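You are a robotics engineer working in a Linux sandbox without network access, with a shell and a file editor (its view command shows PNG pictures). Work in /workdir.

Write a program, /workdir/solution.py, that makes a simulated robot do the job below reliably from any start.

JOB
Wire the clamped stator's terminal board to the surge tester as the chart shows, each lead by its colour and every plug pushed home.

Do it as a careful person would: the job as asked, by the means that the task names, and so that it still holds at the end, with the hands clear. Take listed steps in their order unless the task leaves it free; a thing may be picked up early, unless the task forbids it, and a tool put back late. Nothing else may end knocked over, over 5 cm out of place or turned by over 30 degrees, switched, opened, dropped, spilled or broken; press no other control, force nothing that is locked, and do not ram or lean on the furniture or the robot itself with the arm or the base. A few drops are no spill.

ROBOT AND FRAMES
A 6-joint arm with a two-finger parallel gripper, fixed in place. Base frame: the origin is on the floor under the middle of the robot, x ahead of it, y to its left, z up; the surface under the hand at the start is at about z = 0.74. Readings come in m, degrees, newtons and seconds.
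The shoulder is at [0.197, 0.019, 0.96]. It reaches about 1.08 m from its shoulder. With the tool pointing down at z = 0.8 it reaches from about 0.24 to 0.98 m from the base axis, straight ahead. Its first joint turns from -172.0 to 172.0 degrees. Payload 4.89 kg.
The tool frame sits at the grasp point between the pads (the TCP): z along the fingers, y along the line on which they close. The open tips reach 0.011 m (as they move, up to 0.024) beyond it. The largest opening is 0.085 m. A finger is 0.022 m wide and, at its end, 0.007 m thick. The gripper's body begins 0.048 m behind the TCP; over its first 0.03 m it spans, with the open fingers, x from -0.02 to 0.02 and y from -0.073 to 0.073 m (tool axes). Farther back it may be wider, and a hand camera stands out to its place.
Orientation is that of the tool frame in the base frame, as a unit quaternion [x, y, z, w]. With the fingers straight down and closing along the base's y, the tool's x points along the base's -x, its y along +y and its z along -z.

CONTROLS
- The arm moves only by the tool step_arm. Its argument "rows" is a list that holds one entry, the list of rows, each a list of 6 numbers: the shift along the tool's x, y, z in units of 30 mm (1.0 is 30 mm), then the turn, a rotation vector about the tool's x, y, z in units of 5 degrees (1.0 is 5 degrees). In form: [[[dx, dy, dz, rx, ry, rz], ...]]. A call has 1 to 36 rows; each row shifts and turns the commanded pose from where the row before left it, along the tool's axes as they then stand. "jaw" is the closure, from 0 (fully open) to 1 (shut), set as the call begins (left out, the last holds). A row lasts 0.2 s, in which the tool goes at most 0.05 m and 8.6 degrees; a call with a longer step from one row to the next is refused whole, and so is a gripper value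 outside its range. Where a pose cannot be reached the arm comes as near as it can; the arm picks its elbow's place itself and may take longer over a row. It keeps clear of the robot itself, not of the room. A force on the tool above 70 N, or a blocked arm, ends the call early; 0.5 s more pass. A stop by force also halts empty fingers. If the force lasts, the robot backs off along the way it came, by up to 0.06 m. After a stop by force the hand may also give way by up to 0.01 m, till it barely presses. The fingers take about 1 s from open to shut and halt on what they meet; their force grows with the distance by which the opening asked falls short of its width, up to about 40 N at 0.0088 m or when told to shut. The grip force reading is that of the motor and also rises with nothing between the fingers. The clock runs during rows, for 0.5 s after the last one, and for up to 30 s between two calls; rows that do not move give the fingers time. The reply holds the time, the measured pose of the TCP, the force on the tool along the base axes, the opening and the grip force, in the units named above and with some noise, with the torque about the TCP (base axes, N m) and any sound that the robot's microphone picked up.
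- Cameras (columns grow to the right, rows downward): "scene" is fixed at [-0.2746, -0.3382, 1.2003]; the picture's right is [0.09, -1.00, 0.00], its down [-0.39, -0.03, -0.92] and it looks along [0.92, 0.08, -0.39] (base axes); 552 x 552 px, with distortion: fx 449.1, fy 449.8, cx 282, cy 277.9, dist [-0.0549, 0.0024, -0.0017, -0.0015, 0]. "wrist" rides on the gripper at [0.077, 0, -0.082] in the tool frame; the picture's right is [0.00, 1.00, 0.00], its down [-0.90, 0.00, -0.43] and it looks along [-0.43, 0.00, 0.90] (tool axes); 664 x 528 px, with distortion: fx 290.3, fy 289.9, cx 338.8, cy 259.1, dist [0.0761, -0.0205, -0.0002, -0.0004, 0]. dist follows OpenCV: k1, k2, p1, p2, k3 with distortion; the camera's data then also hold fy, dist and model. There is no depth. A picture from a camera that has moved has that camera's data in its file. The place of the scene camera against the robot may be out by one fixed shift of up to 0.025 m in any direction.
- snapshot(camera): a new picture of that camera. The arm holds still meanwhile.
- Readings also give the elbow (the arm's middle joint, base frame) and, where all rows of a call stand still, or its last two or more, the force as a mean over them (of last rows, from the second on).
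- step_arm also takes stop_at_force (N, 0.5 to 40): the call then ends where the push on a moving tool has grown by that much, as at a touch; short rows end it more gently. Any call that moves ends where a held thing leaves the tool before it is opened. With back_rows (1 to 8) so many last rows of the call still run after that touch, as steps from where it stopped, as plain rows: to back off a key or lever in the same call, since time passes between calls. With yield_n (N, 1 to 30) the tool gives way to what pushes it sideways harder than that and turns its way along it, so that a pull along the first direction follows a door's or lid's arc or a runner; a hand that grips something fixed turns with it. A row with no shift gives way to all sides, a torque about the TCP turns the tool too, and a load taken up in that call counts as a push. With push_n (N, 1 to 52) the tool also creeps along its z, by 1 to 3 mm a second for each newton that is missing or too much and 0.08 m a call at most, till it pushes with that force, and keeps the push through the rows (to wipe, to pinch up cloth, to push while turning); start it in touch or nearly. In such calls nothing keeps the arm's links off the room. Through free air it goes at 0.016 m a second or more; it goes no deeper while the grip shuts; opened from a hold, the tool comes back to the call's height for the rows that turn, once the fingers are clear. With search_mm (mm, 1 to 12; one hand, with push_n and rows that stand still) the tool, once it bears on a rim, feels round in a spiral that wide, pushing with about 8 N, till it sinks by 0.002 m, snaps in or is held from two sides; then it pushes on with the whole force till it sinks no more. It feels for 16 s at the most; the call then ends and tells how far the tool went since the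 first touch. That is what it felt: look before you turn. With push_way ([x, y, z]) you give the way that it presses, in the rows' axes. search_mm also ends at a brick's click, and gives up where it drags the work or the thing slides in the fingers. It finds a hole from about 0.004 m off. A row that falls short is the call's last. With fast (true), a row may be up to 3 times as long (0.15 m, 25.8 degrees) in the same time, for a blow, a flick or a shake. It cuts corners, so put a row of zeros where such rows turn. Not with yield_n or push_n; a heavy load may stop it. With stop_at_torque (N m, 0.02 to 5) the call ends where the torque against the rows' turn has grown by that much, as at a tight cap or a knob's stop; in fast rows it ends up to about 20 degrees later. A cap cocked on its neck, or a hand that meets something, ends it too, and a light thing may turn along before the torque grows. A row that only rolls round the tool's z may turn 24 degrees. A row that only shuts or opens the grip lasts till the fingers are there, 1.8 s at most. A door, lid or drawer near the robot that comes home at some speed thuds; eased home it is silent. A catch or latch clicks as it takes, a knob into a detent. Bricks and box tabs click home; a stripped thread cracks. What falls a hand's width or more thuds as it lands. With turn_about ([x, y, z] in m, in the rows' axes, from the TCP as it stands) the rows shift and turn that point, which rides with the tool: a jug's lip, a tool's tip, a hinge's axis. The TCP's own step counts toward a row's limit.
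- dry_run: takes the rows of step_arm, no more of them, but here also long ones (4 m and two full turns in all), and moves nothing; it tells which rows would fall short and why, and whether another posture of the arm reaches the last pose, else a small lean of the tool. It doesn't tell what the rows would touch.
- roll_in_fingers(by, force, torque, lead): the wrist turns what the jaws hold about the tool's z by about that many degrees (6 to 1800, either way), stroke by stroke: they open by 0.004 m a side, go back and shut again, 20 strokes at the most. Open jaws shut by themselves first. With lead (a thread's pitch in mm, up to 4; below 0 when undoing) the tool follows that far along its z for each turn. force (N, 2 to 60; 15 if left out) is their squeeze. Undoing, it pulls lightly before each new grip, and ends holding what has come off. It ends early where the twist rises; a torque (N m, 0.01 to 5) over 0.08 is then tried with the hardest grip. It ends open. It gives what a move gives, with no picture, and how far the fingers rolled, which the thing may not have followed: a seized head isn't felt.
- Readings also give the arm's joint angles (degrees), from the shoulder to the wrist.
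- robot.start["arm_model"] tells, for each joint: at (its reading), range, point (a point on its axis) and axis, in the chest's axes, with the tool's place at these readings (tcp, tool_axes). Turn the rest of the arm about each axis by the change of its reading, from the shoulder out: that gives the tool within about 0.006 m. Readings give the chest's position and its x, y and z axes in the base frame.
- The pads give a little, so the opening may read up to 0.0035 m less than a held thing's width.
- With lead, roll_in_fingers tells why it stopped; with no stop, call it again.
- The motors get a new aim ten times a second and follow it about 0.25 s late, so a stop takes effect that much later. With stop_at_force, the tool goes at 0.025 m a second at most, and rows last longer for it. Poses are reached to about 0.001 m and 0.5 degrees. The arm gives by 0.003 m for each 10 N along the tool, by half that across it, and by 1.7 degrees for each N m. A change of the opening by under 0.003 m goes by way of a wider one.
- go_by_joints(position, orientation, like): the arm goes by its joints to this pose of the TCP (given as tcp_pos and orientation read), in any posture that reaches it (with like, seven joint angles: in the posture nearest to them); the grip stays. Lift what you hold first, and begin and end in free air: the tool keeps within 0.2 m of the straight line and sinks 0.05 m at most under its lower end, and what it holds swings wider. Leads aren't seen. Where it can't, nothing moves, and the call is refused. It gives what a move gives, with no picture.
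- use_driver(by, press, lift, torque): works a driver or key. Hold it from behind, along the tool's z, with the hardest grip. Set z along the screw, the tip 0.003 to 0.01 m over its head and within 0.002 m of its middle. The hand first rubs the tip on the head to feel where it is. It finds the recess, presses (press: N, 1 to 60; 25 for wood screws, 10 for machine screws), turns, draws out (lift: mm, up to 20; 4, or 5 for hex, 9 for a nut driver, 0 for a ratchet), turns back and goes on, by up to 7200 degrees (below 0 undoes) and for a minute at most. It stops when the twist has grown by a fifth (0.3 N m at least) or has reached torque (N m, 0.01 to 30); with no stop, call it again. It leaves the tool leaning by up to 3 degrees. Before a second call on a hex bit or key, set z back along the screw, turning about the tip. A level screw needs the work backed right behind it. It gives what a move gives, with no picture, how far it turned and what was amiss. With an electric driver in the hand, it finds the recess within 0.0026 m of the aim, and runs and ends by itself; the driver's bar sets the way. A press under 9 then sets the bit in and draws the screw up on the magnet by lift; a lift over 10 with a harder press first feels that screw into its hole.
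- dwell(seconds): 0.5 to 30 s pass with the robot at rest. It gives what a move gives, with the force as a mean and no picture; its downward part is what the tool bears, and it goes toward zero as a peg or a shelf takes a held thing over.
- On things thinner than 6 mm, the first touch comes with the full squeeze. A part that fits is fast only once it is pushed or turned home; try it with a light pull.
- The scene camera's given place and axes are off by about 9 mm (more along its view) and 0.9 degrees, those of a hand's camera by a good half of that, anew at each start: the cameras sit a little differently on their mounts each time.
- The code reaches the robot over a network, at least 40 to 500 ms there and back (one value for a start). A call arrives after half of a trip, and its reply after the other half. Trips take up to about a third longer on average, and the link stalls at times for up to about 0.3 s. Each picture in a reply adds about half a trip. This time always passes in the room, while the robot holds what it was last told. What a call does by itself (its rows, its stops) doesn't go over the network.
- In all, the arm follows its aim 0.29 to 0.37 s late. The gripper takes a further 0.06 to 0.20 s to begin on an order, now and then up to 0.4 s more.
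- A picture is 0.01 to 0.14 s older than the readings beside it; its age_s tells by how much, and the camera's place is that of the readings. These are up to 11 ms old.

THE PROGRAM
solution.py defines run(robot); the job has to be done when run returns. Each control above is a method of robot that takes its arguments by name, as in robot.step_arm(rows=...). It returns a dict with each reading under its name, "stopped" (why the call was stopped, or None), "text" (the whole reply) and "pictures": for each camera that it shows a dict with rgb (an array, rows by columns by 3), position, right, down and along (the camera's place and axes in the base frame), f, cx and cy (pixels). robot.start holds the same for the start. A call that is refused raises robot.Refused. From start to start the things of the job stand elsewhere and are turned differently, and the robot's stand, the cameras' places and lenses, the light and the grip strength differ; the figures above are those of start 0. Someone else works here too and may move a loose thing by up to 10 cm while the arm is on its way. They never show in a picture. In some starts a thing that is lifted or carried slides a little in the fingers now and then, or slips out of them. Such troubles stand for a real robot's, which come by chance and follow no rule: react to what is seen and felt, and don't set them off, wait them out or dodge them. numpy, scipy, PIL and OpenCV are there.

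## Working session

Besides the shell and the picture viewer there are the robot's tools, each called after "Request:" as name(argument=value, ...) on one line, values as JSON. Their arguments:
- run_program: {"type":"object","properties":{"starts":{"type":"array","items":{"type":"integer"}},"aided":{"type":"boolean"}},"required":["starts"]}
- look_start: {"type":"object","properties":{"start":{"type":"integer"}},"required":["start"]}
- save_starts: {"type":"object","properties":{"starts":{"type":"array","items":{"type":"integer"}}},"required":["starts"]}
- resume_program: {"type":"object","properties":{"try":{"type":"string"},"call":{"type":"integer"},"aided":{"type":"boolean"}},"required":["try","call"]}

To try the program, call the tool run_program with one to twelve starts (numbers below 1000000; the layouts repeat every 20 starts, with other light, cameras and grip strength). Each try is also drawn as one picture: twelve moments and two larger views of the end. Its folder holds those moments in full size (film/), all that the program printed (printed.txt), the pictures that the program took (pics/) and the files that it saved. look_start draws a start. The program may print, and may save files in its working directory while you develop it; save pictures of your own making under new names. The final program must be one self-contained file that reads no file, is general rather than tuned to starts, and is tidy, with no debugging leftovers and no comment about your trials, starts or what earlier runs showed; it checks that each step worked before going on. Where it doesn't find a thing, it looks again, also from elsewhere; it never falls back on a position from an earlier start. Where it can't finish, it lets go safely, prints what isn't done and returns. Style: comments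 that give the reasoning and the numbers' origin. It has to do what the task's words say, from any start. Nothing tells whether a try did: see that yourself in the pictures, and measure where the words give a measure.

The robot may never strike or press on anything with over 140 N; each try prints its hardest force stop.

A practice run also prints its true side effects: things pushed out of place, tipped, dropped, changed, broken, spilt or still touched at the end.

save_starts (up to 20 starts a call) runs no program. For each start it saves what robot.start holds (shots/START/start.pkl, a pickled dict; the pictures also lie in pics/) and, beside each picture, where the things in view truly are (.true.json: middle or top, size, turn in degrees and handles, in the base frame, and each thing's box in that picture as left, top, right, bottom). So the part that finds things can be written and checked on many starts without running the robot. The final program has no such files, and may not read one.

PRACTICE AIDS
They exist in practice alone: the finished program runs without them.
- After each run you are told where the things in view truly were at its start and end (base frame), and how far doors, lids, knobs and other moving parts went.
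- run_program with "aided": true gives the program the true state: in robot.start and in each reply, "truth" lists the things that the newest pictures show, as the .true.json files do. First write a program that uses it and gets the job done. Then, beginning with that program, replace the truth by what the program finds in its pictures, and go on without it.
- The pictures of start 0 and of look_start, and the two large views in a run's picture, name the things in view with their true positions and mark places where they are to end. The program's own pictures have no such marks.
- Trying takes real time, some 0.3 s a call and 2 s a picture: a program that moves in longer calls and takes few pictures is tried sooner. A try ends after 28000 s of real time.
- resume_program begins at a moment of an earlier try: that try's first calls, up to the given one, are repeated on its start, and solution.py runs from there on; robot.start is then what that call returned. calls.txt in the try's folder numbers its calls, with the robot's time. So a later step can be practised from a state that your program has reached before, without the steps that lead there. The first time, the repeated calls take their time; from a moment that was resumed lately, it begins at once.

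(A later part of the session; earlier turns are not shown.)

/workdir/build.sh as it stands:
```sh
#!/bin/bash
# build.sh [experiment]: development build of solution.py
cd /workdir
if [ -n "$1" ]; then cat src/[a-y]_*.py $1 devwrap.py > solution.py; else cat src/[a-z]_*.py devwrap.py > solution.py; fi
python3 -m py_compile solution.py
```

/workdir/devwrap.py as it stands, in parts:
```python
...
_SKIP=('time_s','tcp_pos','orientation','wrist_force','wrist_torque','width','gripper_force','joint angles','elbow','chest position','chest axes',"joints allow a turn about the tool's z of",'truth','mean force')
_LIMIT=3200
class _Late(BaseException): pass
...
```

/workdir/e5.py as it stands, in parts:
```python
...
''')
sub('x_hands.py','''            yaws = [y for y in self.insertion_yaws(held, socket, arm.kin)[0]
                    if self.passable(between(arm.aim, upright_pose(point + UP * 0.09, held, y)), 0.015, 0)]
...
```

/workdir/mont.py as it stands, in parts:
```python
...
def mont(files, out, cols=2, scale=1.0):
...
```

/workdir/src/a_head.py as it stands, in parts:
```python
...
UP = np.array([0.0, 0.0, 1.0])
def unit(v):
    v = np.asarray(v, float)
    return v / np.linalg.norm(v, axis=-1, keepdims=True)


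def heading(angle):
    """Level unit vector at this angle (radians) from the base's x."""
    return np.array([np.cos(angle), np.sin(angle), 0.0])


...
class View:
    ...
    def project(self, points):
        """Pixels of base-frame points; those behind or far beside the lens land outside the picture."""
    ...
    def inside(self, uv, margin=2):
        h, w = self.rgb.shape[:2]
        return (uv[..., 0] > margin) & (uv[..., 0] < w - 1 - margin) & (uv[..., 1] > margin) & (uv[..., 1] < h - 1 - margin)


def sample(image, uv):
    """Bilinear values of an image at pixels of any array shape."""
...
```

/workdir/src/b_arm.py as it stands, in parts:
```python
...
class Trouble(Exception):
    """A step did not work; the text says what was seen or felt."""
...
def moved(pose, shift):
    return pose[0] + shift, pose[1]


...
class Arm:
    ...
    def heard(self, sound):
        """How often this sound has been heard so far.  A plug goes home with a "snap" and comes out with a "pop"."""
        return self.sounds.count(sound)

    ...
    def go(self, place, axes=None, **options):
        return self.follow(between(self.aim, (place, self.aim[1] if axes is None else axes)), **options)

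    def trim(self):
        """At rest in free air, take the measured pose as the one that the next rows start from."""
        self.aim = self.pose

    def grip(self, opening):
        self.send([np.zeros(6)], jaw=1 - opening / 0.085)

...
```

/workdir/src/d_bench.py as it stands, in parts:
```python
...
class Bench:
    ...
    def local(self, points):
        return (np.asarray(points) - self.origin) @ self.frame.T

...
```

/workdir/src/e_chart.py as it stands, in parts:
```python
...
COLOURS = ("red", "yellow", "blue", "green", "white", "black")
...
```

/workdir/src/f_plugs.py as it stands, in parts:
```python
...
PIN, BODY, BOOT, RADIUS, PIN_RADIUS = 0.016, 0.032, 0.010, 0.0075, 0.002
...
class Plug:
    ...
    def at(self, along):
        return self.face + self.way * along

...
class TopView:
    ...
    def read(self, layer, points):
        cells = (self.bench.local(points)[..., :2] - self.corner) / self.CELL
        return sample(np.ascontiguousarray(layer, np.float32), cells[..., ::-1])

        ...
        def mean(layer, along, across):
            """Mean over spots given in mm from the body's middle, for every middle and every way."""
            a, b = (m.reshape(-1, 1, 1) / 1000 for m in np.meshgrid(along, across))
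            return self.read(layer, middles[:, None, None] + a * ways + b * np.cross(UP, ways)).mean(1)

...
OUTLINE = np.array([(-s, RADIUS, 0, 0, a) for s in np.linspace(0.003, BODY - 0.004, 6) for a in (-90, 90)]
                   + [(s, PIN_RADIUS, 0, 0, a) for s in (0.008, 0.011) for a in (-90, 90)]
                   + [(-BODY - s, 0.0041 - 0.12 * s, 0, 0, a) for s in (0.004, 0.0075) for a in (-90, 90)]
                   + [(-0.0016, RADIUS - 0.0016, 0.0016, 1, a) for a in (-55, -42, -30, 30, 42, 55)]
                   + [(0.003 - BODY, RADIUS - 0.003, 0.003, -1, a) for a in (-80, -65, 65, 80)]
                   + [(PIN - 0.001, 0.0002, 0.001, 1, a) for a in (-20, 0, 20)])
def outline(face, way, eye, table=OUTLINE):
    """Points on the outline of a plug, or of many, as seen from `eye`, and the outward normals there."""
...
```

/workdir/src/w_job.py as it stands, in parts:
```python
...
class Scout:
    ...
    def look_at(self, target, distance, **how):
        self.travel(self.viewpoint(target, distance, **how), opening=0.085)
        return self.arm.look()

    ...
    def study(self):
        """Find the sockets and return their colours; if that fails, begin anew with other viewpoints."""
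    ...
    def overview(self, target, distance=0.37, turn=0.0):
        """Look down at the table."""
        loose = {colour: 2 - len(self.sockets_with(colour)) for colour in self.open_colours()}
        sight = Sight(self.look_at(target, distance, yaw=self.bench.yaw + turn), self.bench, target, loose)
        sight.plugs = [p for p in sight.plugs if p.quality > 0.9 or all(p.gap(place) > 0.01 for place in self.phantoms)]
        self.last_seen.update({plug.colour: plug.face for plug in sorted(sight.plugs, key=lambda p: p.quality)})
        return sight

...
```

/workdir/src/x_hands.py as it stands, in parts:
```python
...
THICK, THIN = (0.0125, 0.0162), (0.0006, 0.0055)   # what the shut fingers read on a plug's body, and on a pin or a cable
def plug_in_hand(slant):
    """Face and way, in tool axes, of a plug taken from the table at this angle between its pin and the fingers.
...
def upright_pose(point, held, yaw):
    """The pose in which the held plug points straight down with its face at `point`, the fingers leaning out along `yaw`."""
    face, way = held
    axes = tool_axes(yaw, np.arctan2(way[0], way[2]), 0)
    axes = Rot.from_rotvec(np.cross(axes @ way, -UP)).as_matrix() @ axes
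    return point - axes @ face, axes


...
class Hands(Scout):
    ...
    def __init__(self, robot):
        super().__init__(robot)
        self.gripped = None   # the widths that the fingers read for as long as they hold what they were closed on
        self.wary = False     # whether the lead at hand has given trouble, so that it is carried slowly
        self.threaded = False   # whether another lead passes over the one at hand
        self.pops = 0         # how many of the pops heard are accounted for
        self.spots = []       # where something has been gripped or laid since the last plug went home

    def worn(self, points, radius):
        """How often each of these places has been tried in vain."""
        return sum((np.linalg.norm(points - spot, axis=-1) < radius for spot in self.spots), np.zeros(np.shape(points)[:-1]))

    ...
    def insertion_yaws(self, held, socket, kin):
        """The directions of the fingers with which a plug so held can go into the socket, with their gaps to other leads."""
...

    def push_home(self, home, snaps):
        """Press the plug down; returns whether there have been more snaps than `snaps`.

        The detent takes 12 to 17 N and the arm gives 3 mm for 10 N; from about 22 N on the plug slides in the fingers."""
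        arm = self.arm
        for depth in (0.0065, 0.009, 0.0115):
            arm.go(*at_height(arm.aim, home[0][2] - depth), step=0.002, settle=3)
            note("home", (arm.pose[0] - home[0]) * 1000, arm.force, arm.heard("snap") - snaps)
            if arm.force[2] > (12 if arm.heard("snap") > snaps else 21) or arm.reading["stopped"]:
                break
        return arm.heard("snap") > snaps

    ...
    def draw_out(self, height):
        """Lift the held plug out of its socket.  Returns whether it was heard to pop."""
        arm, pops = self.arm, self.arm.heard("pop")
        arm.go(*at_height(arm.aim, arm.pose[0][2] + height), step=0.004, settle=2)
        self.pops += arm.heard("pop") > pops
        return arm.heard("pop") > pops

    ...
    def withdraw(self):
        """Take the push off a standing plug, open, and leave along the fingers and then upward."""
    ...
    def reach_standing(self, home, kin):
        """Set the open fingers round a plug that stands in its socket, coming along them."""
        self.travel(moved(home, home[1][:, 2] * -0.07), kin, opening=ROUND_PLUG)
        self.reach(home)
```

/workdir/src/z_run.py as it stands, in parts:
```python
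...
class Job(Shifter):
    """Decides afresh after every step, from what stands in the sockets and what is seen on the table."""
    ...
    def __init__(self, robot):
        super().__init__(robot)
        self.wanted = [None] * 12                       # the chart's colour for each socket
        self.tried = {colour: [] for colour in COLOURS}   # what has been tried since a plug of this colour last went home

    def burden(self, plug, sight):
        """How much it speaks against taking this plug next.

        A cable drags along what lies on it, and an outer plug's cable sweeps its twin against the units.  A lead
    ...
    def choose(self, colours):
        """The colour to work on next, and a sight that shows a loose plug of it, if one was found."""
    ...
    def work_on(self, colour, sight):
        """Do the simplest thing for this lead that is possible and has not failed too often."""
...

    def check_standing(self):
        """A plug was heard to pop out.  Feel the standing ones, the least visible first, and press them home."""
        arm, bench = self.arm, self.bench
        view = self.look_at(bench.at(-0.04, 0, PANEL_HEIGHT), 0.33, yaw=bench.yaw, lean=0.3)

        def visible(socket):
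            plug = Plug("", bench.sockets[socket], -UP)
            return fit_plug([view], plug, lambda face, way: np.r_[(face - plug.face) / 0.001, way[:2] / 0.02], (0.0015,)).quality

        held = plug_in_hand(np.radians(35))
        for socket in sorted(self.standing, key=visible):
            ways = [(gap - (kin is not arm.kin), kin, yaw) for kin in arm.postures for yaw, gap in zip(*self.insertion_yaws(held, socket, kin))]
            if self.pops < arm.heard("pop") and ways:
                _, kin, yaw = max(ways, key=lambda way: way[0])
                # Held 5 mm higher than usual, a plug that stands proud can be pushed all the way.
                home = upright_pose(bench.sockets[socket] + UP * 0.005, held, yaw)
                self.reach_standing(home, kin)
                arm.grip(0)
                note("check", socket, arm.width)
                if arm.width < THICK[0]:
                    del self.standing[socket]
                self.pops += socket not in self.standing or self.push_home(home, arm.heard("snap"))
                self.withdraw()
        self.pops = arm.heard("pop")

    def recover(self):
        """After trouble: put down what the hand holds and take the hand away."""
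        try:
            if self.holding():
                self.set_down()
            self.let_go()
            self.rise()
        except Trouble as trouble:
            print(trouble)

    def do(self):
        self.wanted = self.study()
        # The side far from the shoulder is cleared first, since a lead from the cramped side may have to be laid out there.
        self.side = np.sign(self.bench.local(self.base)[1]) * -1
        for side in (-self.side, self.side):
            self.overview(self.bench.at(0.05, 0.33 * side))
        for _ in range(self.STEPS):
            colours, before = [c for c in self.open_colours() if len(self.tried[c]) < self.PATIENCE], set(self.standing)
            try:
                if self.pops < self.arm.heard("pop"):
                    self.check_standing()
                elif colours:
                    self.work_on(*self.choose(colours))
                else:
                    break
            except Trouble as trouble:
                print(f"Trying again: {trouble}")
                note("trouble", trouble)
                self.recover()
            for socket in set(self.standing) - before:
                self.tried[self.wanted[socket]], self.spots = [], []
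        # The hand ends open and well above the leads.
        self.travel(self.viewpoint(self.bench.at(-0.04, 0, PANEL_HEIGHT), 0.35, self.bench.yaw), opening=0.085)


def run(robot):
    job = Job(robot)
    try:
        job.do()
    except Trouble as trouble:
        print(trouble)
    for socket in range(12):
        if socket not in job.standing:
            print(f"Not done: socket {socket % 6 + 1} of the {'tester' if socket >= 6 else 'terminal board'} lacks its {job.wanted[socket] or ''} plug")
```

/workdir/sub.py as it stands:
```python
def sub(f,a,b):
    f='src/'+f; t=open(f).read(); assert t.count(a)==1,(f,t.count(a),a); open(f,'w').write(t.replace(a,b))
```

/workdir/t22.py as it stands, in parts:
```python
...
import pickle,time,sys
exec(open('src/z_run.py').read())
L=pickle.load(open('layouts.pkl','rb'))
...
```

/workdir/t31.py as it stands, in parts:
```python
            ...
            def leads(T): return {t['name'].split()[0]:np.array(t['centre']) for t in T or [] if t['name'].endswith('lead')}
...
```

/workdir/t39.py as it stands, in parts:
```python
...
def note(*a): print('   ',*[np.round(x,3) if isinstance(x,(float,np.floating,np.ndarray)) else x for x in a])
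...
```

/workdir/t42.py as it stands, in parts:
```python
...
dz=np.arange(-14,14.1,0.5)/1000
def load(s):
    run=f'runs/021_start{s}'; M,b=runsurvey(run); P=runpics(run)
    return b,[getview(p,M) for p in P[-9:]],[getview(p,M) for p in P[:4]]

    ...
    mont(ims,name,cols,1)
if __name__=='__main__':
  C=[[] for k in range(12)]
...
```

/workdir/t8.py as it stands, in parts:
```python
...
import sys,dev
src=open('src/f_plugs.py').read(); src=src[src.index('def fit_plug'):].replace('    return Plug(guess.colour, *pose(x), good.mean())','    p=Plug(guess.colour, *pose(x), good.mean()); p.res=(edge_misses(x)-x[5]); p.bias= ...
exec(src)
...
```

View /workdir/v/a.png

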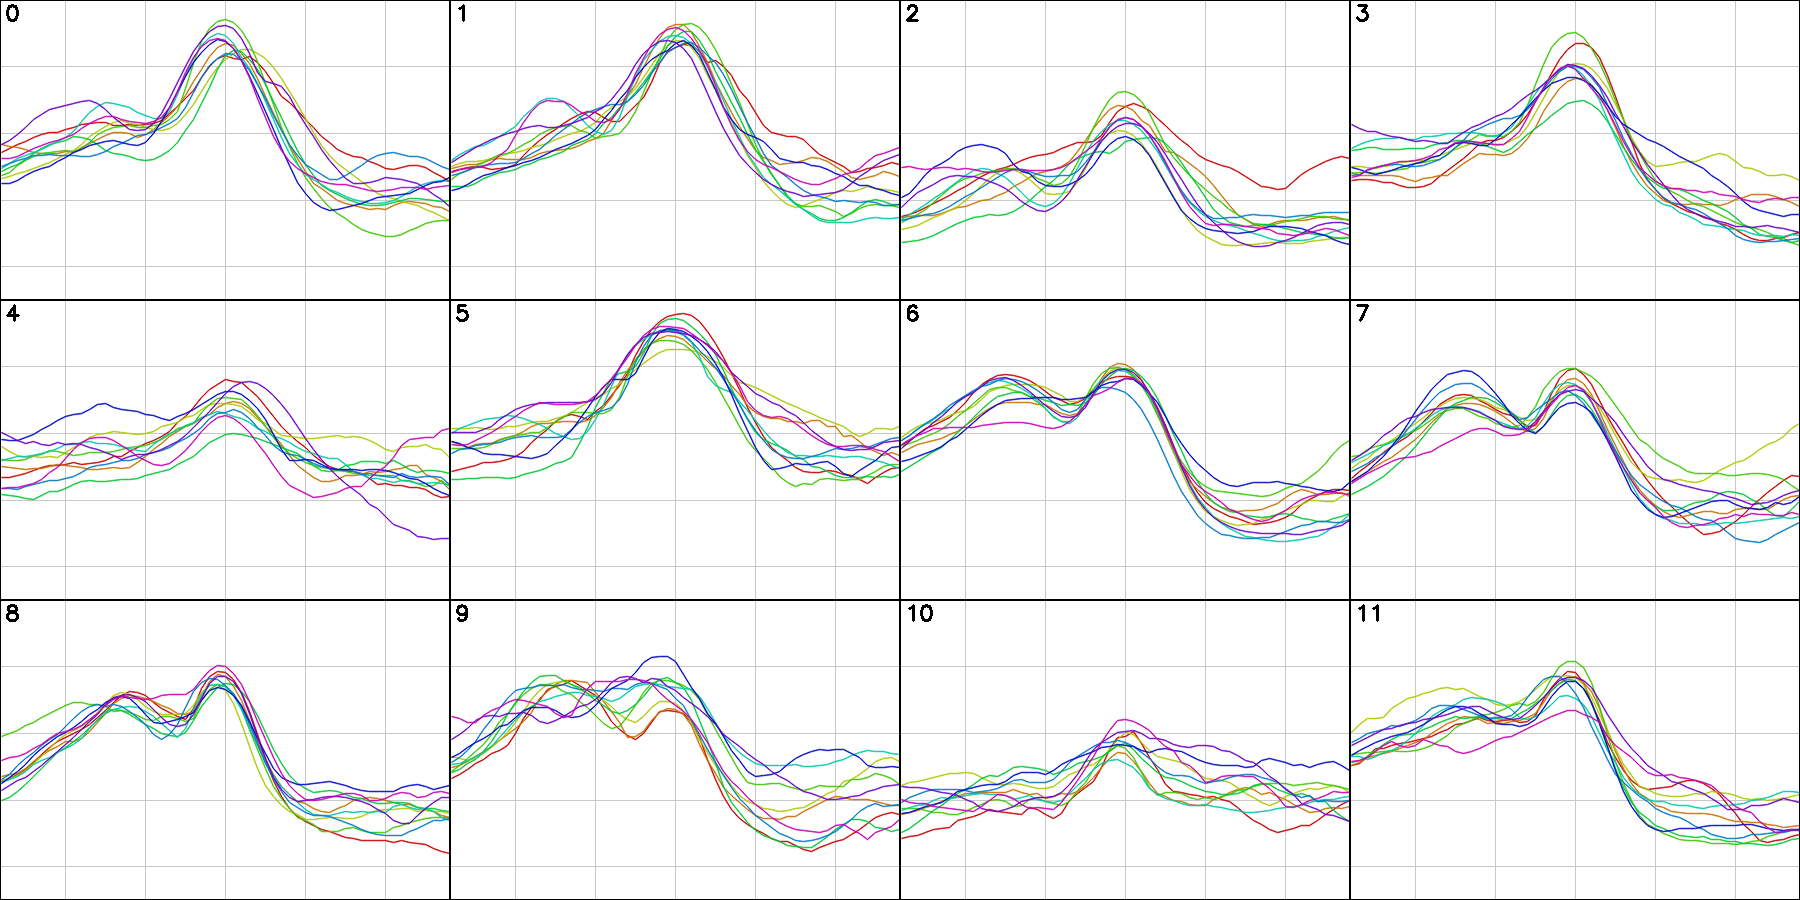

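```bash
cd /workdir && cat > t43.py <<'E'
from t42 import *
BOT=np.array([(-0.0016, RADIUS - 0.0016, 0.0016, 1, a) for a in (-55,-33,-11,11,33,55)])
TOP=np.array([(0.003 - BODY, RADIUS - 0.003, 0.003, -1, a) for a in (-70,-55,-40,40,55,70)])
BOOTS=np.array([(0.0003 - BODY - BOOT, 0.0025, 0.0003, -1, a) for a in (-65,65)])
def edges2(view,faces,table,eps=0.03,d=0.7,ridge=0):
    pts,nor=outline(faces,-UP+0*faces,view.pos,table)
    uv=view.project(pts); out=unit(view.project(pts+0.001*nor)-uv+1e-9)*d; tan=out[...,::-1]*[1,-1]
    def g(uv,o):
        a,b=sample(view.tones,uv+o),sample(view.tones,uv-o)
        return ((a-b)**2).sum(-1)/((a+b).sum(-1)+180)**2
    n,t=g(uv,out),g(uv,tan)
    ok=view.inside(uv)&(sample(view.hand,uv)==0)
    if ridge:
        side=np.minimum(g(uv+out/d*ridge,out),g(uv-out/d*ridge,out))
        t=t+side
    return (n-t)/(n+t+eps**2),ok
D={s:load(s) for s in (42,43,45,46,48,69,51,55,73,76)}
def curves(table,use=range(9),p=2,**kw):
  C=[[] for k in range(12)]
  for s,(b,V,E) in D.items():
    for k in range(12):
        faces=b.sockets[k]+dz[:,None]*UP
        num=den=0
        for v in [V[i] for i in use]:
            e,ok=edges2(v,faces,table,**kw); w=np.linalg.norm(np.cross(unit(v.pos-b.sockets[k]),UP))**p*ok.all()
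            num=num+w*e.mean(1); den+=w
        C[k].append(num/den)
  return np.array(C)
def rep(name,C):
    home=C[...,np.abs(dz)<0.0016].max(-1); up=C[...,(dz>0.0039)&(dz<0.0121)].max(-1); dn=C[...,(dz<-0.0039)&(dz>-0.0121)].max(-1)
    print(name,'home min',home.min(1).round(2),'\n   up margin',(home-up).min(1).round(2),'\n   dn margin',(home-dn).min(1).round(2))
if __name__=='__main__':
  for nm,tb in (('top',TOP),('both',np.vstack([TOP,BOT]))):
    for eps in (0.01,0.02,0.04):
      for ridge in (0,2):
        rep(f'{nm} {eps} {ridge}',curves(tb,eps=eps,ridge=ridge))
E
python3 t43.py
```

```text
top 0.01 0 home min [ 0.47  0.4   0.39  0.41  0.37  0.4   0.77  0.51  0.56  0.43 -0.02  0.36] 
   up margin [ 0.21  0.14  0.13  0.35  0.04  0.2   0.43  0.05  0.3   0.31 -0.04  0.3 ] 
   dn margin [0.27 0.22 0.31 0.24 0.3  0.05 0.3  0.2  0.36 0.13 0.   0.03]
top 0.01 2 home min [ 0.34  0.18 -0.01  0.28  0.15  0.13  0.51  0.38  0.49  0.38 -0.16  0.22] 
   up margin [ 0.15  0.15 -0.08  0.28  0.01  0.31  0.4   0.19  0.38  0.41 -0.02  0.22] 
   dn margin [ 0.29  0.16  0.07  0.26  0.2   0.07  0.27  0.1   0.45  0.09 -0.02  0.18]
top 0.02 0 home min [ 0.46  0.38  0.3   0.41  0.36  0.39  0.74  0.5   0.56  0.44 -0.01  0.35] 
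   up margin [ 0.24  0.16  0.04  0.36  0.04  0.22  0.52  0.08  0.3   0.32 -0.05  0.32] 
   dn margin [ 0.27  0.21  0.2   0.24  0.27  0.06  0.31  0.2   0.37  0.16 -0.02  0.05]
top 0.02 2 home min [ 0.33  0.18 -0.03  0.28  0.15  0.13  0.5   0.37  0.48  0.39 -0.14  0.23] 
   up margin [ 0.19  0.17 -0.13  0.28 -0.    0.29  0.44  0.17  0.39  0.38 -0.03  0.25] 
   dn margin [ 0.27  0.14  0.02  0.25  0.19  0.08  0.28  0.11  0.43  0.1  -0.03  0.19]
top 0.04 0 home min [ 0.41  0.34  0.16  0.39  0.32  0.37  0.67  0.45  0.52  0.41 -0.01  0.31] 
   up margin [ 0.26  0.16 -0.06  0.35  0.02  0.24  0.5   0.09  0.29  0.33 -0.03  0.29] 
   dn margin [ 0.26  0.17  0.02  0.24  0.22  0.07  0.32  0.2   0.36  0.18 -0.02  0.08]
top 0.04 2 home min [ 0.3   0.19 -0.04  0.28  0.13  0.13  0.47  0.33  0.43  0.37 -0.11  0.24] 
   up margin [ 0.21  0.19 -0.16  0.27 -0.03  0.28  0.43  0.13  0.36  0.36 -0.03  0.23] 
   dn margin [ 0.22  0.12 -0.03  0.24  0.17  0.09  0.28  0.12  0.37  0.12 -0.03  0.19]
both 0.01 0 home min [ 0.54  0.54  0.57  0.33  0.17  0.39  0.57  0.56  0.51  0.14 -0.09  0.24] 
   up margin [0.23 0.25 0.24 0.27 0.11 0.29 0.36 0.43 0.42 0.17 0.12 0.27] 
   dn margin [ 0.21  0.18  0.25  0.13  0.04  0.13  0.18  0.14  0.17 -0.06  0.01  0.04]
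both 0.01 2 home min [ 0.35  0.32  0.31  0.16 -0.04  0.15  0.4   0.36  0.37  0.05 -0.21  0.11] 
   up margin [0.1  0.23 0.17 0.23 0.1  0.35 0.44 0.41 0.55 0.24 0.14 0.26] 
   dn margin [ 0.37  0.21  0.27  0.29  0.17  0.2   0.3   0.16  0.22 -0.02  0.    0.12]
both 0.02 0 home min [ 0.52  0.52  0.48  0.32  0.15  0.38  0.55  0.54  0.48  0.15 -0.12  0.22] 
   up margin [0.24 0.26 0.2  0.29 0.11 0.3  0.39 0.4  0.42 0.2  0.06 0.27] 
   dn margin [ 0.26  0.2   0.22  0.17  0.04  0.13  0.19  0.13  0.16 -0.05  0.01  0.05]
both 0.02 2 home min [ 0.34  0.32  0.28  0.16 -0.03  0.15  0.39  0.35  0.35  0.07 -0.23  0.12] 
   up margin [0.13 0.24 0.14 0.25 0.08 0.34 0.45 0.39 0.49 0.21 0.08 0.26] 
   dn margin [ 0.36  0.22  0.22  0.28  0.14  0.2   0.29  0.13  0.2  -0.04 -0.01  0.1 ]
both 0.04 0 home min [ 0.47  0.48  0.33  0.29  0.11  0.35  0.49  0.47  0.4   0.15 -0.1   0.17] 
   up margin [0.26 0.27 0.13 0.3  0.07 0.3  0.4  0.33 0.38 0.2  0.04 0.25] 
   dn margin [ 0.29  0.24  0.11  0.2   0.04  0.15  0.19  0.06  0.13 -0.08  0.03  0.02]
both 0.04 2 home min [ 0.31  0.31  0.21  0.15 -0.02  0.15  0.35  0.3   0.3   0.08 -0.19  0.09] 
   up margin [0.15 0.26 0.09 0.25 0.04 0.31 0.39 0.3  0.4  0.18 0.03 0.24] 
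   dn margin [ 0.33  0.22  0.14  0.24  0.1   0.19  0.25  0.07  0.13 -0.07  0.    0.05]
```

```bash
cd /workdir && cat > t44.py <<'E'
from t43 import *
SID=np.array([(-s, RADIUS, 0, 0, a) for s in (0.014,0.020,0.026) for a in (-90, 90)]+[(-BODY - s, 0.0041 - 0.12 * s, 0, 0, a) for s in (0.005,) for a in (-90, 90)])
def pres(V,p,tb,**kw):
    num=den=0
    for v in V:
        e,ok=edges2(v,p[None],tb,**kw); w=np.linalg.norm(np.cross(unit(v.pos-p),UP))**2*ok.all()
        num=num+w*e.mean(); den+=w
    return num/den
for eps,ridge in ((0.01,0),(0.005,0),(0.01,2),(0.02,0)):
  A=np.array([[pres(V,b.sockets[k],SID,eps=eps,ridge=ridge) for s,(b,V,E) in D.items()] for k in range(12)])
  B=np.array([[pres(E,b.sockets[k],SID,eps=eps,ridge=ridge) for s,(b,V,E) in D.items()] for k in range(12)])
  Cc=np.array([[max(pres(V,b.sockets[k]+b.left*x+b.away*y,SID,eps=eps,ridge=ridge) for x in (-0.022,0.022) for y in (-0.026,0.026)) for s,(b,V,E) in D.items()] for k in range(12)])
  print(eps,ridge,'\n there min',A.min(1).round(2),'\n empty max',B.max(1).round(2),'\n clutter max',Cc.max(1).round(2), np.median(Cc))
for use in ([1,2,3,5,6,7],[1,2,3,4,5,6,7,8],[0,1,2,3,4,5,6,7,8]):
  for p in (1,2,4):
    rep(f'{use} {p}',curves(np.vstack([TOP,BOT]),use=use,p=p,eps=0.01))
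E
python3 t44.py
```

```text
0.01 0 
 there min [0.43 0.05 0.32 0.7  0.57 0.28 0.43 0.53 0.52 0.36 0.39 0.46] 
 empty max [-0.02  0.04 -0.03 -0.02  0.06 -0.06 -0.09 -0.12 -0.01  0.01 -0.   -0.03] 
 clutter max [0.18 0.26 0.26 0.22 0.28 0.28 0.09 0.16 0.22 0.41 0.41 0.22] 0.1403651889827211
0.005 0 
 there min [0.43 0.05 0.37 0.71 0.58 0.29 0.43 0.53 0.52 0.36 0.43 0.47] 
 empty max [-0.03  0.05 -0.03 -0.07  0.06 -0.08 -0.07 -0.11  0.01  0.01 -0.01 -0.05] 
 clutter max [0.19 0.31 0.31 0.23 0.29 0.29 0.1  0.18 0.23 0.44 0.44 0.24] 0.15467829700511113
0.01 2 
 there min [ 0.28 -0.07  0.18  0.42  0.04  0.14  0.3   0.35  0.38  0.25  0.15  0.17] 
 empty max [-0.05 -0.   -0.06 -0.07  0.04 -0.1  -0.13 -0.14 -0.04  0.   -0.02 -0.03] 
 clutter max [ 0.05  0.01  0.01  0.2   0.12  0.12 -0.06 -0.03  0.1   0.11  0.11  0.08] -0.01668129000266766
0.02 0 
 there min [0.41 0.05 0.21 0.68 0.54 0.28 0.42 0.52 0.5  0.35 0.31 0.44] 
 empty max [-0.02  0.04 -0.02  0.01  0.06 -0.05 -0.09 -0.07 -0.01  0.02  0.02 -0.02] 
 clutter max [0.15 0.18 0.18 0.19 0.28 0.28 0.07 0.17 0.21 0.38 0.38 0.21] 0.11428940461315172
[1, 2, 3, 5, 6, 7] 1 home min [ 0.52  0.5   0.61  0.51  0.39  0.4   0.61  0.57  0.5   0.19 -0.14  0.26] 
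   up margin [0.25 0.19 0.24 0.26 0.16 0.23 0.38 0.37 0.43 0.16 0.12 0.26] 
   dn margin [ 0.22  0.16  0.2   0.15  0.08  0.12  0.16  0.19  0.16  0.   -0.    0.02]
[1, 2, 3, 5, 6, 7] 2 home min [ 0.5   0.51  0.59  0.39  0.23  0.37  0.59  0.54  0.48  0.14 -0.13  0.2 ] 
   up margin [0.26 0.18 0.25 0.28 0.19 0.25 0.38 0.38 0.45 0.19 0.12 0.27] 
   dn margin [0.24 0.15 0.21 0.14 0.07 0.11 0.15 0.18 0.14 0.   0.01 0.01]
[1, 2, 3, 5, 6, 7] 4 home min [ 0.41  0.51  0.56  0.19 -0.01  0.31  0.56  0.48  0.43  0.05 -0.12  0.14] 
   up margin [0.27 0.17 0.27 0.22 0.2  0.28 0.38 0.38 0.46 0.16 0.12 0.25] 
   dn margin [ 0.25  0.1   0.2   0.1   0.03  0.11  0.14  0.16  0.08 -0.08  0.02 -0.01]
[1, 2, 3, 4, 5, 6, 7, 8] 1 home min [ 0.57  0.53  0.57  0.41  0.3   0.42  0.57  0.58  0.54  0.16 -0.1   0.3 ] 
   up margin [0.24 0.24 0.23 0.24 0.13 0.29 0.37 0.4  0.44 0.15 0.13 0.24] 
   dn margin [ 0.21  0.2   0.25  0.14  0.09  0.12  0.18  0.15  0.18 -0.03 -0.01  0.05]
[1, 2, 3, 4, 5, 6, 7, 8] 2 home min [ 0.54  0.54  0.56  0.28  0.13  0.38  0.55  0.55  0.52  0.14 -0.09  0.2 ] 
   up margin [0.23 0.25 0.24 0.25 0.11 0.31 0.36 0.43 0.43 0.17 0.13 0.22] 
   dn margin [ 0.21  0.19  0.26  0.12  0.03  0.13  0.18  0.13  0.15 -0.07 -0.01  0.02]
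[1, 2, 3, 4, 5, 6, 7, 8] 4 home min [ 0.42  0.54  0.53  0.07 -0.08  0.35  0.53  0.51  0.48  0.12 -0.08  0.04] 
   up margin [ 0.23  0.2   0.19  0.21 -0.    0.32  0.35  0.41  0.42  0.19  0.12  0.15] 
   dn margin [ 0.16  0.15  0.2   0.09 -0.06  0.13  0.18  0.11  0.05 -0.11 -0.   -0.08]
[0, 1, 2, 3, 4, 5, 6, 7, 8] 1 home min [ 0.56  0.53  0.58  0.46  0.34  0.42  0.59  0.58  0.53  0.17 -0.09  0.29] 
   up margin [0.22 0.24 0.23 0.26 0.12 0.27 0.36 0.37 0.42 0.15 0.11 0.27] 
   dn margin [ 0.19  0.2   0.22  0.14  0.09  0.12  0.18  0.15  0.19 -0.02  0.01  0.07]
[0, 1, 2, 3, 4, 5, 6, 7, 8] 2 home min [ 0.54  0.54  0.57  0.33  0.17  0.39  0.57  0.56  0.51  0.14 -0.09  0.24] 
   up margin [0.23 0.25 0.24 0.27 0.11 0.29 0.36 0.43 0.42 0.17 0.12 0.27] 
   dn margin [ 0.21  0.18  0.25  0.13  0.04  0.13  0.18  0.14  0.17 -0.06  0.01  0.04]
[0, 1, 2, 3, 4, 5, 6, 7, 8] 4 home min [ 0.43  0.55  0.54  0.11 -0.06  0.35  0.53  0.51  0.48  0.13 -0.08  0.07] 
   up margin [0.22 0.21 0.19 0.22 0.   0.32 0.35 0.41 0.42 0.2  0.12 0.18] 
   dn margin [ 0.17  0.15  0.2   0.09 -0.05  0.13  0.18  0.11  0.08 -0.11  0.   -0.07]
```

```bash
cd /workdir && cat > t45.py <<'E'
from t43 import *
SID=np.array([(-s, RADIUS, 0, 0, a) for s in (0.014,0.020,0.026) for a in (-90, 90)]+[(-BODY - s, 0.0041 - 0.12 * s, 0, 0, a) for s in (0.005,) for a in (-90, 90)])
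R=[]
for s,(b,V,E) in D.items():
    for k in range(12):
        sc=[(edges2(v,b.sockets[k][None],SID,eps=0.01)[0].mean()) for v in V]
        R.append((np.mean(sc),s,k,np.round(sc,2)))
R.sort(key=lambda r:r[0])
ims=[]
for r in R[:3]:
    print(r); b,V,E=D[r[1]]
    for v in V:
        c=v.project(b.sockets[r[2]]+0.02*UP).astype(int); im=cv2.resize(cv2.copyMakeBorder(v.rgb,40,40,40,40,0)[c[1]:c[1]+80,c[0]:c[0]+80],None,fx=3,fy=3,interpolation=cv2.INTER_CUBIC).copy()
        for q in v.project(outline(b.sockets[r[2]],-UP,v.pos,np.vstack([SID,TOP,BOT]))[0]): cv2.circle(im,tuple(((q-c+40+0.5)*3-0.5).round().astype(int)),1,(255,0,255),-1)
        ims.append(im[:,:,::-1])
mont(ims,'v/a.png',9,0.9)
E
python3 t45.py
```

```text
(np.float32(0.080974996), 42, 1, array([ 0.04,  0.4 ,  0.26,  0.23,  0.12,  0.07, -0.15, -0.46,  0.22], dtype=float32))
(np.float32(0.16509634), 55, 5, array([ 0.87, -0.66, -0.28,  0.14, -0.52,  0.62,  0.41,  0.32,  0.58], dtype=float32))
(np.float32(0.26367456), 51, 10, array([ 0.62,  0.5 ,  0.59,  0.45,  0.67, -0.38,  0.41, -0.71,  0.23], dtype=float32))
```

View /workdir/v/a.png

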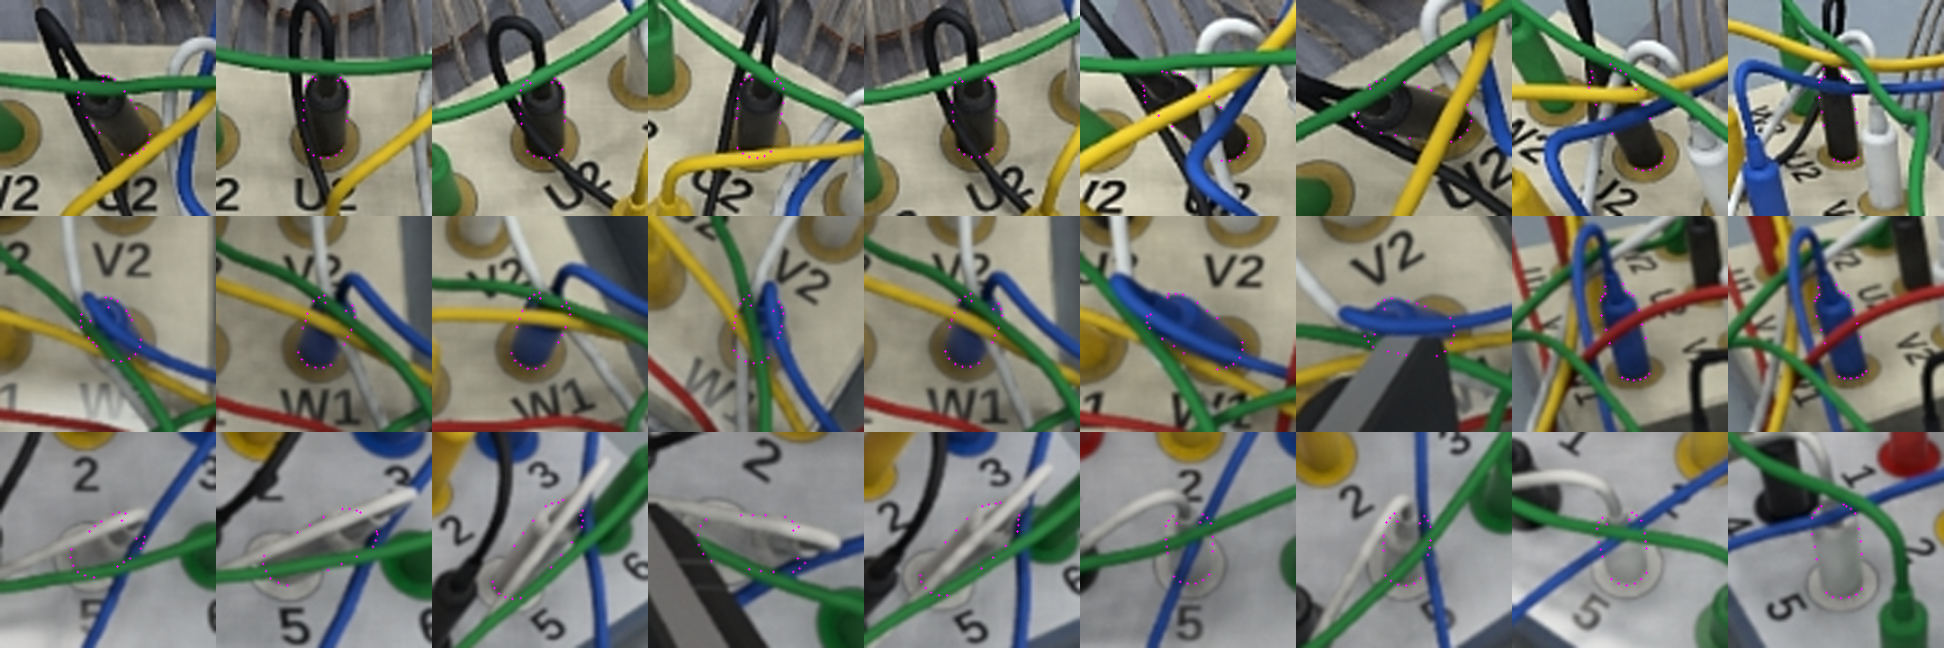

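```bash
cd /workdir && python3 - <<'E'
from sub import sub
s=open('src/f_plugs.py').read()
s+='''

# Spots on a standing plug, as in OUTLINE: the rims of the body, which tell its height, and its sides.
RIMS = np.array([(-0.0016, RADIUS - 0.0016, 0.0016, 1, a) for a in (-55, -33, -11, 11, 33, 55)]
                + [(0.003 - BODY, RADIUS - 0.003, 0.003, -1, a) for a in (-70, -55, -40, 40, 55, 70)])
SIDES = np.array([(-s, radius, 0, 0, a) for s, radius in ((0.014, RADIUS), (0.02, RADIUS), (0.026, RADIUS), (0.037, 0.0035)) for a in (-90, 90)])


def edges_along(views, faces, table):
    """For upright plugs at these places, how well the pictures' edges run along their outlines: 1 at best, 0 by chance."""
    scores, weights = [], []
    for view in views:
        points, normals = outline(faces, 0 * faces - UP, view.pos, table)
        uv = view.project(points)
        out = 0.7 * unit(view.project(points + 0.001 * normals) - uv + 1e-9)
        pairs = [(sample(view.tones, uv + step), sample(view.tones, uv - step)) for step in (out, out[..., ::-1] * [1, -1])]
        across, along = (((a - b) ** 2).sum(-1) / ((a + b).sum(-1) + 180) ** 2 for a, b in pairs)
        scores.append(((across - along) / (across + along + 1e-4)).mean(1))
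        # The flatter the view, the more it tells about heights.
        weights.append(np.linalg.norm(unit(view.pos - faces[0])[:2]) * np.all(view.inside(uv) & (sample(view.hand, uv) == 0)) + 1e-9)
    return np.average(scores, axis=0, weights=weights)


def looks_home(views, socket):
    """Above 0 if a plug stands in the socket and fits flush clearly better than 4 to 12 mm high, where one rests unlatched."""
    heights = np.r_[-0.001:0.0011:0.001, 0.004:0.0121:0.001]
    rims = edges_along(views, socket + heights[:, None] * UP, RIMS)
    sides = edges_along(views, socket[None], SIDES)[0]
    note("home?", rims[:3].max() - rims[3:].max(), max(sides, rims[:3].max()), heights[rims.argmax()] * 1000)
    return min(rims[:3].max() - rims[3:].max() - 0.06, max(sides, rims[:3].max()) - 0.25)
'''
open('src/f_plugs.py','w').write(s)

z=open('src/z_run.py').read()
i,j=z.index('    def check_standing'),z.index('    def recover')
z=z[:i]+'''    def check_standing(self):
        """Look at the standing plugs from six sides and press in those that do not look home.

        A slow pull on a cable can draw a plug without a sound, so this is done at the end as well as after a pop."""
        bench, self.pops = self.bench, self.arm.heard("pop")
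        views = [self.look_at(panel.mean(0) + 0.02 * UP, 0.27, yaw=bench.yaw + turn, lean=0.8)
                 for panel in np.split(bench.sockets, 2) for turn in (0.6, 0, -0.6)]
        # Cables may hide a plug; once it has been pressed, the pictures have to speak against it.
        self.doubted = [s for s in sorted(self.standing) if looks_home(views, bench.sockets[s]) < -0.12 * bool(self.pressed[s])]
        again = [socket for socket in self.doubted if self.pressed[socket] < 3]
        note("doubted", self.doubted, again)
        self.checked = not again
        for socket in again:
            self.pressed[socket] += 1
            self.press_in(socket)

'''+z[j:]
z=z.replace('''        self.tried = {colour: [] for colour in COLOURS}   # what has been tried since a plug of this colour last went home
''','''        self.tried = {colour: [] for colour in COLOURS}   # what has been tried since a plug of this colour last went home
        self.pressed = [0] * 12                           # how often each socket's plug has been pressed in again
        self.doubted = []                                 # the sockets whose plugs did not look home at the last check
        self.pops, self.checked = 0, False                # pops heard until then, and whether nothing was touched since
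''')
z=z.replace('''        self.wanted = [None] * 12                       # the chart's''','''        self.wanted = []                                  # the chart's''')
z=z.replace('''                if self.pops < self.arm.heard("pop"):
                    self.check_standing()
                elif colours:
                    self.work_on(*self.choose(colours))
''','''                if self.pops < self.arm.heard("pop") or not (colours or self.checked):
                    self.check_standing()
                elif colours:
                    self.checked = False
                    self.work_on(*self.choose(colours))
''')
z=z.replace('''                self.tried[self.wanted[socket]], self.spots = [], []
''','''                self.tried[self.wanted[socket]], self.spots, self.pressed[socket] = [], [], 0
''')
i=z.index('    for socket in range(12):\n        if socket not in job.standing')
z=z[:i]+'''    if not job.wanted:
        print("Not done: no lead is wired")
    for socket, colour in enumerate(job.wanted):
        place = f"socket {socket % 6 + 1} of the {'tester' if socket >= 6 else 'terminal board'}"
        if socket not in job.standing:
            print(f"Not done: {place} lacks its {colour} plug")
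        elif socket in job.doubted:
            print(f"Not done: the {colour} plug in {place} does not look home")
'''
open('src/z_run.py','w').write(z)

sub('x_hands.py','''        self.pops = 0         # how many of the pops heard are accounted for
''','')
sub('x_hands.py','''        self.pops += arm.heard("pop") > pops
''','')
sub('x_hands.py','''    def push_home(self, home, snaps):''','''    def push_home(self, home, snaps, strokes=3):''')
sub('x_hands.py','''        for depth in (0.0065, 0.009, 0.0115):''','''        for depth in 0.0065 + 0.0025 * np.arange(strokes):''')
s=open('src/x_hands.py').read()
s+='''
    def press_in(self, socket):
        """Take hold of a plug that may stand proud and push it home.  If the fingers find none, the socket counts as empty."""
        arm, held = self.arm, plug_in_hand(np.radians(35))
        ways = [(gap - (kin is not arm.kin), kin, yaw) for kin in arm.postures for yaw, gap in zip(*self.insertion_yaws(held, socket, kin))]
        if not ways:
            raise Trouble("there is no room for the hand at a standing plug")
        # Each try comes from another side, in case a cable was in the way.
        _, kin, yaw = max(ways, key=lambda way: way[0] - 0.02 * self.worn(self.bench.sockets[socket] - 0.05 * heading(way[2]), 0.02))
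        self.spots.append(self.bench.sockets[socket] - 0.05 * heading(yaw))
        # Held 5 mm higher than usual, the plug can be pushed all the way before the fingers meet the panel.
        home = upright_pose(self.bench.sockets[socket] + UP * 0.005, held, yaw)
        self.reach_standing(home, kin)
        arm.grip(0)
        note("press", socket, arm.width, np.degrees(yaw - self.bench.yaw), kin.sense)
        if arm.width < THICK[0]:
            del self.standing[socket]
        else:
            self.push_home(home, arm.heard("snap"), strokes=5)
        self.withdraw()
'''
open('src/x_hands.py','w').write(s)
E
cat > t46.py <<'E'
from t42 import *
for s in (42,43,45,46,48,69,51,55,73,76):
    b,V,E=load(s); V=[V[i] for i in (1,2,3,5,6,7)]
    print(s,np.array([looks_home(V,p) for p in b.sockets]).round(2),'\n  empty',np.array([looks_home(E,p) for p in b.sockets]).round(2),'\n  proud',np.array([max(looks_home(V,p-UP*d) for d in (0.005,0.007,0.009)) for p in b.sockets]).round(2))
E
python3 t46.py; sed -n '/def do/,$p' src/z_run.py
```

```text
42 [0.25 0.11 0.18 0.37 0.28 0.2  0.51 0.4  0.4  0.26 0.17 0.33] 
  empty [-0.1  -0.15 -0.16 -0.08 -0.16 -0.15 -0.09 -0.08 -0.02 -0.27 -0.17 -0.11] 
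  proud [-0.34 -0.21 -0.26 -0.4  -0.45 -0.29 -0.32 -0.28 -0.31 -0.16 -0.41 -0.28]
43 [0.44 0.37 0.3  0.44 0.24 0.21 0.47 0.46 0.39 0.27 0.19 0.37] 
  empty [-0.14 -0.14 -0.13 -0.18 -0.15 -0.23 -0.06 -0.12 -0.02 -0.24 -0.19 -0.19] 
  proud [-0.42 -0.41 -0.46 -0.41 -0.32 -0.32 -0.45 -0.37 -0.21 -0.29 -0.13 -0.28]
45 [0.19 0.45 0.36 0.42 0.14 0.21 0.56 0.37 0.45 0.14 0.17 0.3 ] 
  empty [-0.08 -0.06 -0.1  -0.18 -0.15 -0.19 -0.09 -0.09 -0.09 -0.2  -0.18 -0.17] 
  proud [-0.41 -0.43 -0.38 -0.3  -0.21 -0.22 -0.35 -0.33 -0.3  -0.11 -0.28 -0.08]
46 [0.44 0.27 0.35 0.43 0.23 0.17 0.5  0.31 0.43 0.27 0.23 0.46] 
  empty [-0.07 -0.13 -0.15 -0.18 -0.14 -0.25 -0.07 -0.07 -0.06 -0.21 -0.17 -0.15] 
  proud [-0.43 -0.49 -0.48 -0.42 -0.37 -0.28 -0.43 -0.33 -0.27 -0.32 -0.26 -0.27]
48 [0.24 0.26 0.24 0.25 0.11 0.37 0.45 0.47 0.35 0.31 0.12 0.43] 
  empty [-0.1  -0.12 -0.21 -0.13 -0.12 -0.23 -0.12 -0.06 -0.04 -0.19 -0.17 -0.09] 
  proud [-0.37 -0.5  -0.49 -0.21 -0.22 -0.22 -0.39 -0.34 -0.35 -0.19 -0.15 -0.33]
69 [0.49 0.34 0.29 0.42 0.16 0.2  0.42 0.4  0.37 0.1  0.19 0.38] 
  empty [-0.15 -0.23 -0.16 -0.27 -0.22 -0.27 -0.02 -0.04 -0.09 -0.15 -0.21  0.06] 
  proud [-0.28 -0.39 -0.39 -0.32 -0.15 -0.34 -0.42 -0.28 -0.32 -0.14 -0.16 -0.2 ]
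51 [ 0.29  0.21  0.29  0.34  0.3   0.26  0.5   0.33  0.38  0.23 -0.05  0.41] 
  empty [-0.16 -0.22 -0.1  -0.17 -0.18 -0.05 -0.21 -0.16 -0.08 -0.23 -0.2  -0.17] 
  proud [-0.33 -0.41 -0.38 -0.27 -0.28 -0.22 -0.25 -0.25 -0.28 -0.19 -0.19 -0.28]
55 [0.45 0.28 0.34 0.26 0.29 0.26 0.32 0.44 0.38 0.14 0.06 0.42] 
  empty [-0.16 -0.12 -0.14 -0.16 -0.08 -0.22 -0.08 -0.1  -0.07 -0.2  -0.19 -0.1 ] 
  proud [-0.34 -0.4  -0.41 -0.23 -0.23 -0.24 -0.22 -0.26 -0.26 -0.05 -0.06 -0.33]
73 [0.26 0.38 0.26 0.19 0.1  0.24 0.41 0.32 0.47 0.28 0.07 0.3 ] 
  empty [-0.11 -0.2  -0.21 -0.13 -0.16 -0.3  -0.04 -0.05 -0.07 -0.19 -0.19 -0.02] 
  proud [-0.35 -0.37 -0.5  -0.21 -0.56 -0.18 -0.4  -0.35 -0.31 -0.08 -0.18 -0.27]
76 [0.42 0.4  0.27 0.44 0.35 0.2  0.44 0.48 0.42 0.32 0.26 0.2 ] 
  empty [-0.2  -0.17 -0.2  -0.19 -0.19 -0.2  -0.06 -0.1  -0.01 -0.15 -0.16  0.05] 
  proud [-0.36 -0.28 -0.37 -0.35 -0.28 -0.23 -0.36 -0.37 -0.3  -0.22 -0.41 -0.39]
    def do(self):
        self.wanted = self.study()
        # The side far from the shoulder is cleared first, since a lead from the cramped side may have to be laid out there.
        self.side = np.sign(self.bench.local(self.base)[1]) * -1
        for side in (-self.side, self.side):
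            self.overview(self.bench.at(0.05, 0.33 * side))
        for _ in range(self.STEPS):
            colours, before = [c for c in self.open_colours() if len(self.tried[c]) < self.PATIENCE], set(self.standing)
            try:
                if self.pops < self.arm.heard("pop") or not (colours or self.checked):
                    self.check_standing()
                elif colours:
                    self.checked = False
                    self.work_on(*self.choose(colours))
                else:
                    break
            except Trouble as trouble:
                print(f"Trying again: {trouble}")
                note("trouble", trouble)
                self.recover()
            for socket in set(self.standing) - before:
                self.tried[self.wanted[socket]], self.spots, self.pressed[socket] = [], [], 0
        # The hand ends open and well above the leads.
        self.travel(self.viewpoint(self.bench.at(-0.04, 0, PANEL_HEIGHT), 0.35, self.bench.yaw), opening=0.085)


def run(robot):
    job = Job(robot)
    try:
        job.do()
    except Trouble as trouble:
        print(trouble)
    if not job.wanted:
        print("Not done: no lead is wired")
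    for socket, colour in enumerate(job.wanted):
        place = f"socket {socket % 6 + 1} of the {'tester' if socket >= 6 else 'terminal board'}"
        if socket not in job.standing:
            print(f"Not done: {place} lacks its {colour} plug")
        elif socket in job.doubted:
            print(f"Not done: the {colour} plug in {place} does not look home")
```

```bash
cd /workdir && python3 - <<'E'
from sub import sub
sub('f_plugs.py','''    note("home?", rims[:3].max() - rims[3:].max(), max(sides, rims[:3].max()), heights[rims.argmax()] * 1000)
    return min(rims[:3].max() - rims[3:].max() - 0.06, max(sides, rims[:3].max()) - 0.25)
''','''    flush, proud = rims[:3].max(), rims[3:].max()
    note("home?", flush - proud, sides, flush, heights[rims.argmax()] * 1000)
    # An empty socket's ring gives up to 0.3 for the rims and nothing for the sides.
    return min(flush - proud - 0.06, max(sides - 0.15, flush - 0.4))
''')
sub('z_run.py','''    def do(self):
        self.wanted = self.study()
        # The side far from the shoulder is cleared first, since a lead from the cramped side may have to be laid out there.
        self.side = np.sign(self.bench.local(self.base)[1]) * -1
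        for side in (-self.side, self.side):
            self.overview(self.bench.at(0.05, 0.33 * side))
        for _ in range(self.STEPS):''','''    def wire(self):
        for _ in range(self.STEPS):''')
sub('z_run.py','''        # The hand ends open and well above the leads.
''','''
    def do(self):
        self.wanted = self.study()
        # The side far from the shoulder is cleared first, since a lead from the cramped side may have to be laid out there.
        self.side = np.sign(self.bench.local(self.base)[1]) * -1
        for side in (-self.side, self.side):
            self.overview(self.bench.at(0.05, 0.33 * side))
        self.wire()
        # The hand ends open and well above the leads.
''')
E
python3 t46.py | grep -v proud | head -30
cat src/z_run.py > exp14.py; cat >> exp14.py <<'E'

_wire=Job.wire
def wire(self):
    _wire(self); arm=self.arm
    rng=np.random.default_rng(int(abs(self.bench.origin[0])*1e7))
    held=plug_in_hand(np.radians(35))
    picks=list(rng.permutation(sorted(self.standing))[:3])
    if rng.random()<0.5 and 10 not in picks and 10 in self.standing: picks[0]=10
    out=rng.random()<0.4
    for n,socket in enumerate(picks):
        if n==2 and not out: break
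        try:
            ways = [(gap - (kin is not arm.kin), kin, yaw) for kin in arm.postures for yaw, gap in zip(*self.insertion_yaws(held, socket, kin))]
            _,kin,yaw=max(ways,key=lambda w:w[0])
            home=upright_pose(self.bench.sockets[socket],held,yaw)
            self.reach_standing(home,kin); arm.grip(0); arm.trim()
            popped=self.draw_out(0.010 if n<2 else 0.04)
            if n==2: arm.go(*moved(arm.aim,self.bench.left*0.02-self.bench.away*0.02),stop_at_force=4)
            note('INJECT',socket,n==2,popped,arm.width)
            self.withdraw()
        except Trouble as t:
            note('inject trouble',t); self.recover()
    self.pops=arm.heard('pop'); self.checked=False; self.pressed=[0]*12
    note('INJECTED'); _wire(self)
Job.wire=wire
E
sed -i 's/_LIMIT=3200/_LIMIT=4200/' devwrap.py; ./build.sh exp14.py
```

```text
42 [0.25 0.09 0.18 0.37 0.28 0.2  0.36 0.39 0.35 0.36 0.22 0.33] 
  empty [-0.21 -0.16 -0.27 -0.21 -0.23 -0.28 -0.21 -0.23 -0.17 -0.27 -0.22 -0.24] 
43 [0.44 0.37 0.3  0.44 0.24 0.21 0.44 0.53 0.49 0.23 0.19 0.42] 
  empty [-0.24 -0.17 -0.21 -0.22 -0.11 -0.23 -0.21 -0.23 -0.17 -0.24 -0.18 -0.19] 
45 [0.19 0.45 0.36 0.42 0.14 0.21 0.47 0.37 0.53 0.19 0.25 0.3 ] 
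  empty [-0.21 -0.18 -0.23 -0.25 -0.2  -0.3  -0.2  -0.24 -0.24 -0.24 -0.19 -0.19] 
46 [0.44 0.27 0.34 0.43 0.23 0.17 0.42 0.31 0.53 0.24 0.33 0.48] 
  empty [-0.19 -0.15 -0.24 -0.21 -0.26 -0.25 -0.21 -0.22 -0.21 -0.25 -0.23 -0.23] 
48 [0.24 0.26 0.24 0.25 0.11 0.37 0.45 0.52 0.41 0.29 0.12 0.53] 
  empty [-0.19 -0.14 -0.22 -0.28 -0.17 -0.26 -0.24 -0.21 -0.19 -0.24 -0.18 -0.21] 
69 [0.49 0.34 0.29 0.42 0.16 0.2  0.4  0.44 0.37 0.1  0.29 0.46] 
  empty [-0.27 -0.27 -0.18 -0.27 -0.22 -0.27 -0.17 -0.19 -0.18 -0.16 -0.21 -0.09] 
51 [0.29 0.21 0.29 0.34 0.3  0.26 0.48 0.33 0.42 0.23 0.05 0.41] 
  empty [-0.23 -0.22 -0.25 -0.23 -0.25 -0.2  -0.21 -0.19 -0.2  -0.27 -0.24 -0.25] 
55 [0.45 0.28 0.27 0.26 0.29 0.11 0.32 0.44 0.4  0.14 0.06 0.49] 
  empty [-0.19 -0.16 -0.24 -0.21 -0.21 -0.24 -0.18 -0.23 -0.22 -0.28 -0.19 -0.22] 
73 [0.26 0.44 0.26 0.19 0.1  0.24 0.41 0.32 0.56 0.28 0.07 0.3 ] 
  empty [-0.19 -0.17 -0.24 -0.18 -0.24 -0.3  -0.16 -0.2  -0.2  -0.24 -0.19 -0.17] 
76 [0.42 0.4  0.27 0.44 0.35 0.2  0.41 0.37 0.27 0.32 0.28 0.2 ] 
  empty [-0.24 -0.22 -0.21 -0.22 -0.19 -0.26 -0.21 -0.25 -0.16 -0.24 -0.17 -0.07] 
```

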